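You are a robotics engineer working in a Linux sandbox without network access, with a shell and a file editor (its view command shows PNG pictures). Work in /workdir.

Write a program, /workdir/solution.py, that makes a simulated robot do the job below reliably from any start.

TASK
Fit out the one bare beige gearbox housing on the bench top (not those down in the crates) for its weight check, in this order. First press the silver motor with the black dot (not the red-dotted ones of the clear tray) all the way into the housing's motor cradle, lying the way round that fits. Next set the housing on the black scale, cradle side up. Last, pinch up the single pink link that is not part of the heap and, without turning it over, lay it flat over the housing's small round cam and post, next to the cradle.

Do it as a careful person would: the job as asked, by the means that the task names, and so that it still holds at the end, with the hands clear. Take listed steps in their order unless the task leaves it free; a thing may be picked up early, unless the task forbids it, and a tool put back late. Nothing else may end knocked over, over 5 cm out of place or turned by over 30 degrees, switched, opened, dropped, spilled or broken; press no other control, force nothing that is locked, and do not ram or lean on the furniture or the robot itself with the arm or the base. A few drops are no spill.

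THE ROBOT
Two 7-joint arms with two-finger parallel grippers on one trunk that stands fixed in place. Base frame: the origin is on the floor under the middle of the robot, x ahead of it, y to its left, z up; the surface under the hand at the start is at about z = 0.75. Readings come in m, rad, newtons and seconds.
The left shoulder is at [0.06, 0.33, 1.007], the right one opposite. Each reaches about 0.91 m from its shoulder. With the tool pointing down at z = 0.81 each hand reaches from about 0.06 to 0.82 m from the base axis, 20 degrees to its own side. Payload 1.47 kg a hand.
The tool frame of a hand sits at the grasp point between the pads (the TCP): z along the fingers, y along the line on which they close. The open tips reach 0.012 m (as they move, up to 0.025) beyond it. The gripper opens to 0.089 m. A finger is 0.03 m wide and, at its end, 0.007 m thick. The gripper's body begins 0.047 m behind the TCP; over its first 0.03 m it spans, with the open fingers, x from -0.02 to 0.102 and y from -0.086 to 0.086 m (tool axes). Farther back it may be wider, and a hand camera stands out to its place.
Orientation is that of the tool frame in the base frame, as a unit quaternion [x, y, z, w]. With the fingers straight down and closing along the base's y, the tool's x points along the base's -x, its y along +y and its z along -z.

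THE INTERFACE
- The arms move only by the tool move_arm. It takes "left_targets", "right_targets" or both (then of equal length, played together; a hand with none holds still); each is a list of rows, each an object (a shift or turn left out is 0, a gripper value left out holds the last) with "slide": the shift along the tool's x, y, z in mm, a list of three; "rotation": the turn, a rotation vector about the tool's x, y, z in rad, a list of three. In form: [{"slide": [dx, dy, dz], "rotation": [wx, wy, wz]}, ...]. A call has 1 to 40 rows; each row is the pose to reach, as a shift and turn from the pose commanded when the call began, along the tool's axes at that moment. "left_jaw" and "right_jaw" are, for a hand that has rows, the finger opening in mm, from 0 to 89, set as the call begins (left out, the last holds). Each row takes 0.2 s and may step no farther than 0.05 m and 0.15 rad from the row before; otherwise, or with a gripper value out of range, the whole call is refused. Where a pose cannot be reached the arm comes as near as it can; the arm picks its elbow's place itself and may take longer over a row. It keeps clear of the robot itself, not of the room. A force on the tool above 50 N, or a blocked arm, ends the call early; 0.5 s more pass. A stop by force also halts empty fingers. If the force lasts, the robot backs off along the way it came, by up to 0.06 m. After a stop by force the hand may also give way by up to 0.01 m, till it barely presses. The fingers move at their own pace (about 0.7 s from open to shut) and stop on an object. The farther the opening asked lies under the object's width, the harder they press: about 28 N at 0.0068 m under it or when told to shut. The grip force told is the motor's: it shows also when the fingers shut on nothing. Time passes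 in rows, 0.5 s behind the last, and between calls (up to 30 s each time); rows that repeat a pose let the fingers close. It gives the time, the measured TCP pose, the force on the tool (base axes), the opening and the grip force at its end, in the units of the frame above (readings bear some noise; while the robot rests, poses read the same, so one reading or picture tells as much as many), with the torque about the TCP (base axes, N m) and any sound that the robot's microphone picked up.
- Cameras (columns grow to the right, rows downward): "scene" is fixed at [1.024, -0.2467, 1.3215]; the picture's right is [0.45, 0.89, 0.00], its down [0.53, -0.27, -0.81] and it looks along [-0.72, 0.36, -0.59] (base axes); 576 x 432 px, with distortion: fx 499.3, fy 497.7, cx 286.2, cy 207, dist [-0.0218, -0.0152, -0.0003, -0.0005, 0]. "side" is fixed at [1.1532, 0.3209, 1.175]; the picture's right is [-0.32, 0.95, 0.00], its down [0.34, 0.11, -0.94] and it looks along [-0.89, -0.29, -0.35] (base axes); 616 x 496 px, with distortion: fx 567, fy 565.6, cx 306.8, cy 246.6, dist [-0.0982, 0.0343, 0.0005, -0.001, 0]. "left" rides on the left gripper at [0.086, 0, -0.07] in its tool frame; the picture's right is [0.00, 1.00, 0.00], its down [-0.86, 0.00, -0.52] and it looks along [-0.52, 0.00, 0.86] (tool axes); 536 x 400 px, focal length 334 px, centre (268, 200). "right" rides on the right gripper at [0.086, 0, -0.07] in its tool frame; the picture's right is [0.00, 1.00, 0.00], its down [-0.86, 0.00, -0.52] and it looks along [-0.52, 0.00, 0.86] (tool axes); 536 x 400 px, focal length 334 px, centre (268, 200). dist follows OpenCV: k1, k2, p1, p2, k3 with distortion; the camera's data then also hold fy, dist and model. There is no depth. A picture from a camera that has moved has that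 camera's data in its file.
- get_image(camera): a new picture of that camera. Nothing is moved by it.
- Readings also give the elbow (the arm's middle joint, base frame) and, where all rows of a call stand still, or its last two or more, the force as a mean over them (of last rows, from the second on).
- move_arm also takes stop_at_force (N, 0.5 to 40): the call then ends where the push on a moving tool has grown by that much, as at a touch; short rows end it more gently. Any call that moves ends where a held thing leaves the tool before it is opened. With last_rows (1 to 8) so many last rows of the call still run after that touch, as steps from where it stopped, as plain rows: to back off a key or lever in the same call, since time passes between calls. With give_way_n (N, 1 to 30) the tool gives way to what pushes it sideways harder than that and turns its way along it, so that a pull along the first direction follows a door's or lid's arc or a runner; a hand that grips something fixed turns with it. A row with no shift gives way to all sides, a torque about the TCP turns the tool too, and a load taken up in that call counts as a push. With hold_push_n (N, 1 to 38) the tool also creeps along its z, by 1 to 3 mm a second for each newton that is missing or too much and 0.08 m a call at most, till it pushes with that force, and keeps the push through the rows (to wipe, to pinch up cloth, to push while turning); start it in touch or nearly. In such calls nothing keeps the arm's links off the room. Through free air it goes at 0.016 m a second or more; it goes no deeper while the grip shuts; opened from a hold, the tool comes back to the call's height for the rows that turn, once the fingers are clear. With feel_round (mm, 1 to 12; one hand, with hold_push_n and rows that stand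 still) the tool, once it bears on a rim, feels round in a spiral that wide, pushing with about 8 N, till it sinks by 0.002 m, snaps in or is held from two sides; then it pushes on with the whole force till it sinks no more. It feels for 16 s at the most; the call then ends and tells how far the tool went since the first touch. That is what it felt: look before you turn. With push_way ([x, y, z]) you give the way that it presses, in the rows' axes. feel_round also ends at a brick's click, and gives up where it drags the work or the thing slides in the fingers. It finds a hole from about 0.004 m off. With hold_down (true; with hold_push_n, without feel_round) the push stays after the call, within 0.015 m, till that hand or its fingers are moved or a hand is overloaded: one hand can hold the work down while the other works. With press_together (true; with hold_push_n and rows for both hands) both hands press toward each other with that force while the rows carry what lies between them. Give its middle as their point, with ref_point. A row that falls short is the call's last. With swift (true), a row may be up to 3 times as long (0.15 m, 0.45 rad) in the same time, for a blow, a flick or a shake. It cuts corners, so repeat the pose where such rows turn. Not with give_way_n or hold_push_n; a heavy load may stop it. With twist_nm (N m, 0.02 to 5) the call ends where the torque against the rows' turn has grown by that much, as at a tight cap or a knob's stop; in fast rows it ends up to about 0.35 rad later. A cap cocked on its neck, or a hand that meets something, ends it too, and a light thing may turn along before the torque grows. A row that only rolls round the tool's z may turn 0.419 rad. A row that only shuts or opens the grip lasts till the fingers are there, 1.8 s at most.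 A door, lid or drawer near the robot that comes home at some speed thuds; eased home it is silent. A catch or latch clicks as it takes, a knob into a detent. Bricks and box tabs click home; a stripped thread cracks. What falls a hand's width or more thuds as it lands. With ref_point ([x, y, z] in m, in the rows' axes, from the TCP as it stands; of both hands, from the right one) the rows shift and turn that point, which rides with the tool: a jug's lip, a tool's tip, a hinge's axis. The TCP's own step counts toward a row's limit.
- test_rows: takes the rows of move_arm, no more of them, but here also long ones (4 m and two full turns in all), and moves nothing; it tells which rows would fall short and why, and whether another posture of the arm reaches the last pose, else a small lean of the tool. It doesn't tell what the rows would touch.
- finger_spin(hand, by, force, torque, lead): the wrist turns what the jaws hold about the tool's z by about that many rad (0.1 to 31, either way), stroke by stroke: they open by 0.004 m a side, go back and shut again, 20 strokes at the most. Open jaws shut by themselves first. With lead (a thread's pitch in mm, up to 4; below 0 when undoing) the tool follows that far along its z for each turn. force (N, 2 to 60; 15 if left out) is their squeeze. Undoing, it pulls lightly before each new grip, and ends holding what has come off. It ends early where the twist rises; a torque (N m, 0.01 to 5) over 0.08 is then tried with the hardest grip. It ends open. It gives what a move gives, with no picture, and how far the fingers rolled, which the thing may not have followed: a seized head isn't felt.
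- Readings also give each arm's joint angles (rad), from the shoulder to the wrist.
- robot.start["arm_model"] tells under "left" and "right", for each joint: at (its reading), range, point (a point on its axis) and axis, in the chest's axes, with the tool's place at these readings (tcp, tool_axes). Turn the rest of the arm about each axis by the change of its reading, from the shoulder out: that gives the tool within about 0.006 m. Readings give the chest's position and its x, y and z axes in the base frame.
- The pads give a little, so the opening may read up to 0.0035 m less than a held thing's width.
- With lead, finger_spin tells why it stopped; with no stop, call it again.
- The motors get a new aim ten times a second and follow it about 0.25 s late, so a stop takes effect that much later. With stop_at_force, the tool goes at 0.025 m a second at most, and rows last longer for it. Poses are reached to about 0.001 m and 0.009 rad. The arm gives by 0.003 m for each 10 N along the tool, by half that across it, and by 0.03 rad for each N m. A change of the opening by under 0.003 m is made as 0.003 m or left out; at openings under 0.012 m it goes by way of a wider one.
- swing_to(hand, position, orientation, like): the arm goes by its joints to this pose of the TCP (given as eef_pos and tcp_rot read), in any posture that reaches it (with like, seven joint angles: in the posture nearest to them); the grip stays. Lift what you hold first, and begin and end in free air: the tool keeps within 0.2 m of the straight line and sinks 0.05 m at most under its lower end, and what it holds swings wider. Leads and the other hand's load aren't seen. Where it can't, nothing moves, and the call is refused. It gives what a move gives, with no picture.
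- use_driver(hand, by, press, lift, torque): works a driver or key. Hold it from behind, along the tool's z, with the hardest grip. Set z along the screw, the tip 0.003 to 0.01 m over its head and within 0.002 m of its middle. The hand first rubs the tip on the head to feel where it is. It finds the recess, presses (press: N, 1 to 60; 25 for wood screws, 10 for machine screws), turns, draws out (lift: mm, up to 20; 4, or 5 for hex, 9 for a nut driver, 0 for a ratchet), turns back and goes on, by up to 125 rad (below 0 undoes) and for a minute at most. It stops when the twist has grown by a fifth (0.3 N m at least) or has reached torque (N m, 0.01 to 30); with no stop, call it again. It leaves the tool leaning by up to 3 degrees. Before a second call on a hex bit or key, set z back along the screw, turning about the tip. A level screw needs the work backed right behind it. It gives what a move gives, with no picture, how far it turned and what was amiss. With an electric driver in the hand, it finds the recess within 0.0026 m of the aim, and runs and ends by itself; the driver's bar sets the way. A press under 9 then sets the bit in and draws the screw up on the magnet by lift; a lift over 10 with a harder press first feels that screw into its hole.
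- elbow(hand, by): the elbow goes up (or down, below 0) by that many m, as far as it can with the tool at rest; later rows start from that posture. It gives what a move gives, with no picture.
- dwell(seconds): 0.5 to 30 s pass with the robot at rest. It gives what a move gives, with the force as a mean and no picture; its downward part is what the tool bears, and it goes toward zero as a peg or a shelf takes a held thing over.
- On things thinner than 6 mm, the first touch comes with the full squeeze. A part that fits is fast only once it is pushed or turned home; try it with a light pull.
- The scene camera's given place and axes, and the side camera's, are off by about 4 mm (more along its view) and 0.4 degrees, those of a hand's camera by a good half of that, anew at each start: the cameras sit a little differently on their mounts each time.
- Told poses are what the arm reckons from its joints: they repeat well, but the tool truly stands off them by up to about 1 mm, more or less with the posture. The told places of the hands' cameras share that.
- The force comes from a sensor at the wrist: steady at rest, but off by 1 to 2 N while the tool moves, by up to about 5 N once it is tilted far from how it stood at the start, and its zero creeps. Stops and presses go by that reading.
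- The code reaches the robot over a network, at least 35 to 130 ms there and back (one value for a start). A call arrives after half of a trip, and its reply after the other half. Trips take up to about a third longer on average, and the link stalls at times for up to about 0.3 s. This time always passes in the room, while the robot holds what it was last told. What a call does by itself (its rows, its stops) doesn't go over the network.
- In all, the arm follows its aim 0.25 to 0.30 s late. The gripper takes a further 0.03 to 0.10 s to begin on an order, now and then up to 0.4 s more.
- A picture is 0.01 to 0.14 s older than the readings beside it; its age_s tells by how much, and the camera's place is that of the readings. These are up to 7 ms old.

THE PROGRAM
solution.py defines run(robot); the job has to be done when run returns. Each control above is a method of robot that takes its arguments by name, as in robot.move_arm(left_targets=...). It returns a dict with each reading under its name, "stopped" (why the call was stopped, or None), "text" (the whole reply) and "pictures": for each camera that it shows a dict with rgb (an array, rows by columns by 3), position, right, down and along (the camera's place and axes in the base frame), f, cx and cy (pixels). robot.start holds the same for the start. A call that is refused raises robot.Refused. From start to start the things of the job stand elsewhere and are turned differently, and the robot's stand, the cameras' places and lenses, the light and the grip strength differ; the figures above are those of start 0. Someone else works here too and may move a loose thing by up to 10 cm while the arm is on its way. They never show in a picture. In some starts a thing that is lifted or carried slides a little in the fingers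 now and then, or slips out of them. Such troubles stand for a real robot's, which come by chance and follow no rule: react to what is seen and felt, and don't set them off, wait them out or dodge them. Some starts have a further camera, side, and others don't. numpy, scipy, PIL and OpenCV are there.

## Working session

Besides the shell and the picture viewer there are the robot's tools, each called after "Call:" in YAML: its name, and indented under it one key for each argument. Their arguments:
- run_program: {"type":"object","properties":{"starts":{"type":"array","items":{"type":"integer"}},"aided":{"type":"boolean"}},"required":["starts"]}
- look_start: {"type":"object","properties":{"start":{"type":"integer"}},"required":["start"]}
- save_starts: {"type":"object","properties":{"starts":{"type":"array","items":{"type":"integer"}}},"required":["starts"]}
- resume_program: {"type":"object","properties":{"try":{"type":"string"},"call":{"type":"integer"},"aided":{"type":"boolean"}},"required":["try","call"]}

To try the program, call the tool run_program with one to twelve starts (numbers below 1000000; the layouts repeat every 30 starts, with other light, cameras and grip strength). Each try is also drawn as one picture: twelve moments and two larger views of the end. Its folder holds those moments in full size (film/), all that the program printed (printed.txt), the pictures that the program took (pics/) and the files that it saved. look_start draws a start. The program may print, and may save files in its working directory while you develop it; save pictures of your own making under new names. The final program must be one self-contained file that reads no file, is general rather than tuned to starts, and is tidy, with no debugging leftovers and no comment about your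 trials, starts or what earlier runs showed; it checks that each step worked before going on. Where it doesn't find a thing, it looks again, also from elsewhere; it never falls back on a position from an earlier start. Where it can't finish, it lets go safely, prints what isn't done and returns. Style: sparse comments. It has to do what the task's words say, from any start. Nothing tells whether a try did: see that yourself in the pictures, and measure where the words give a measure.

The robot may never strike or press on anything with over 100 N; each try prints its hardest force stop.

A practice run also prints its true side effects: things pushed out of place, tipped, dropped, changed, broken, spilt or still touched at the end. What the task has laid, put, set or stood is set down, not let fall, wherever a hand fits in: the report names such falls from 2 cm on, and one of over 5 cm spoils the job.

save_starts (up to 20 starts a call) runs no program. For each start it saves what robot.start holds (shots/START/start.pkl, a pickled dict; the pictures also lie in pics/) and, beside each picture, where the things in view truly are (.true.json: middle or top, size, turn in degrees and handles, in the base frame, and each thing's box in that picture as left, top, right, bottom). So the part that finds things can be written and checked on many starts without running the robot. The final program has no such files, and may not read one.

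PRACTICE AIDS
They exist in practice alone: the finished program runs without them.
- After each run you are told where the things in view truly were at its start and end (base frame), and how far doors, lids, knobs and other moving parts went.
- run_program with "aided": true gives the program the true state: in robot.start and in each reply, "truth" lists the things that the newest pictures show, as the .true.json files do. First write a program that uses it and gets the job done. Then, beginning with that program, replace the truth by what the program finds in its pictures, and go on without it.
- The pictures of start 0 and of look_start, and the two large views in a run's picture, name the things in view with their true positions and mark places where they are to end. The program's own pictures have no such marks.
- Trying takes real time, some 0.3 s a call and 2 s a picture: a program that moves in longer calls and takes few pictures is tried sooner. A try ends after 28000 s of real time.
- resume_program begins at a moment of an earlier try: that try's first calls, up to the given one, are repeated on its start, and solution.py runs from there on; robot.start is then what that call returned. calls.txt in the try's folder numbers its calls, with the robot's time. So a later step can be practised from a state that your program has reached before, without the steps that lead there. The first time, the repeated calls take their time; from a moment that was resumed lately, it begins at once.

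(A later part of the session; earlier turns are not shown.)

View /workdir/dev/mend.png

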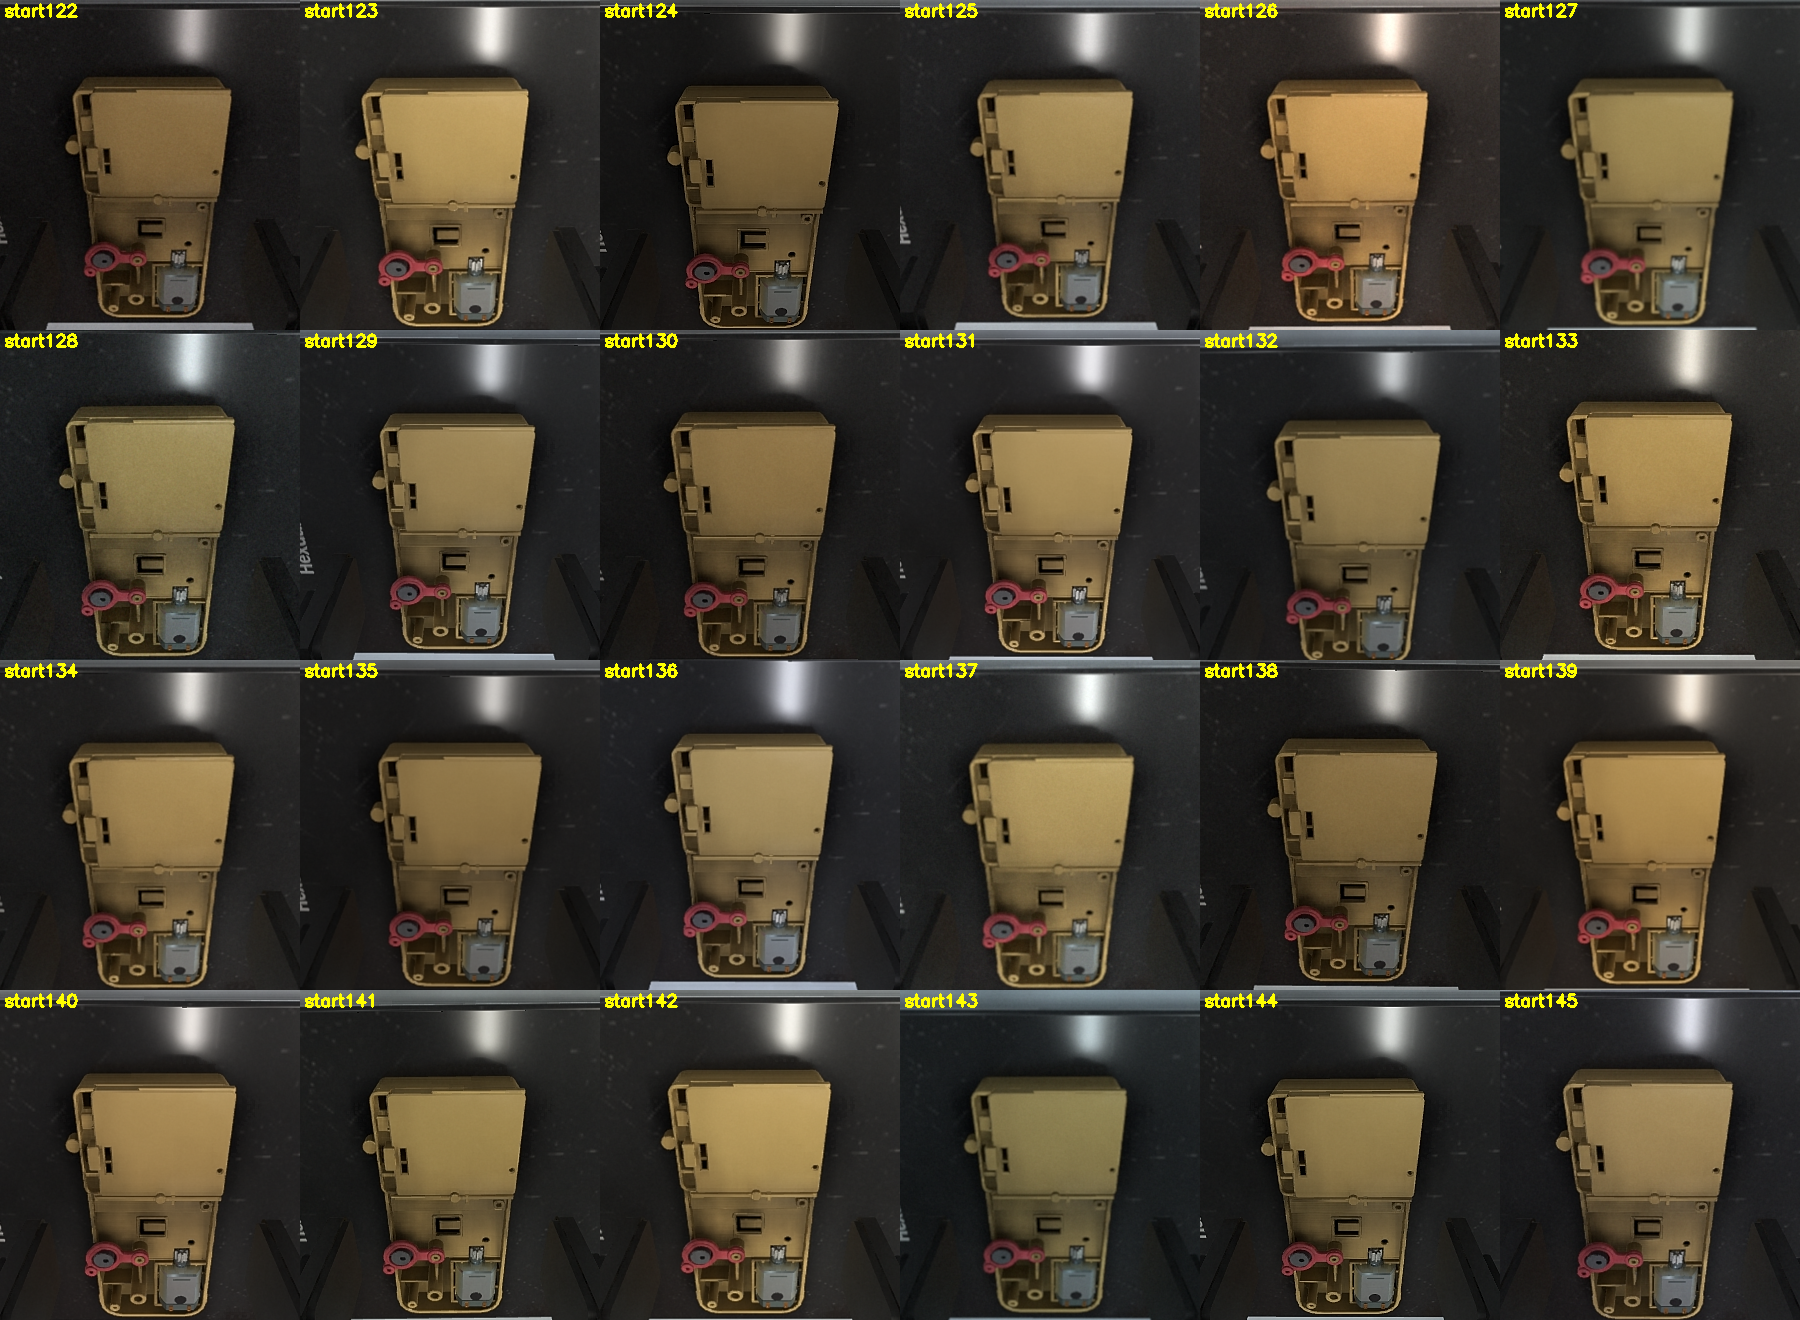

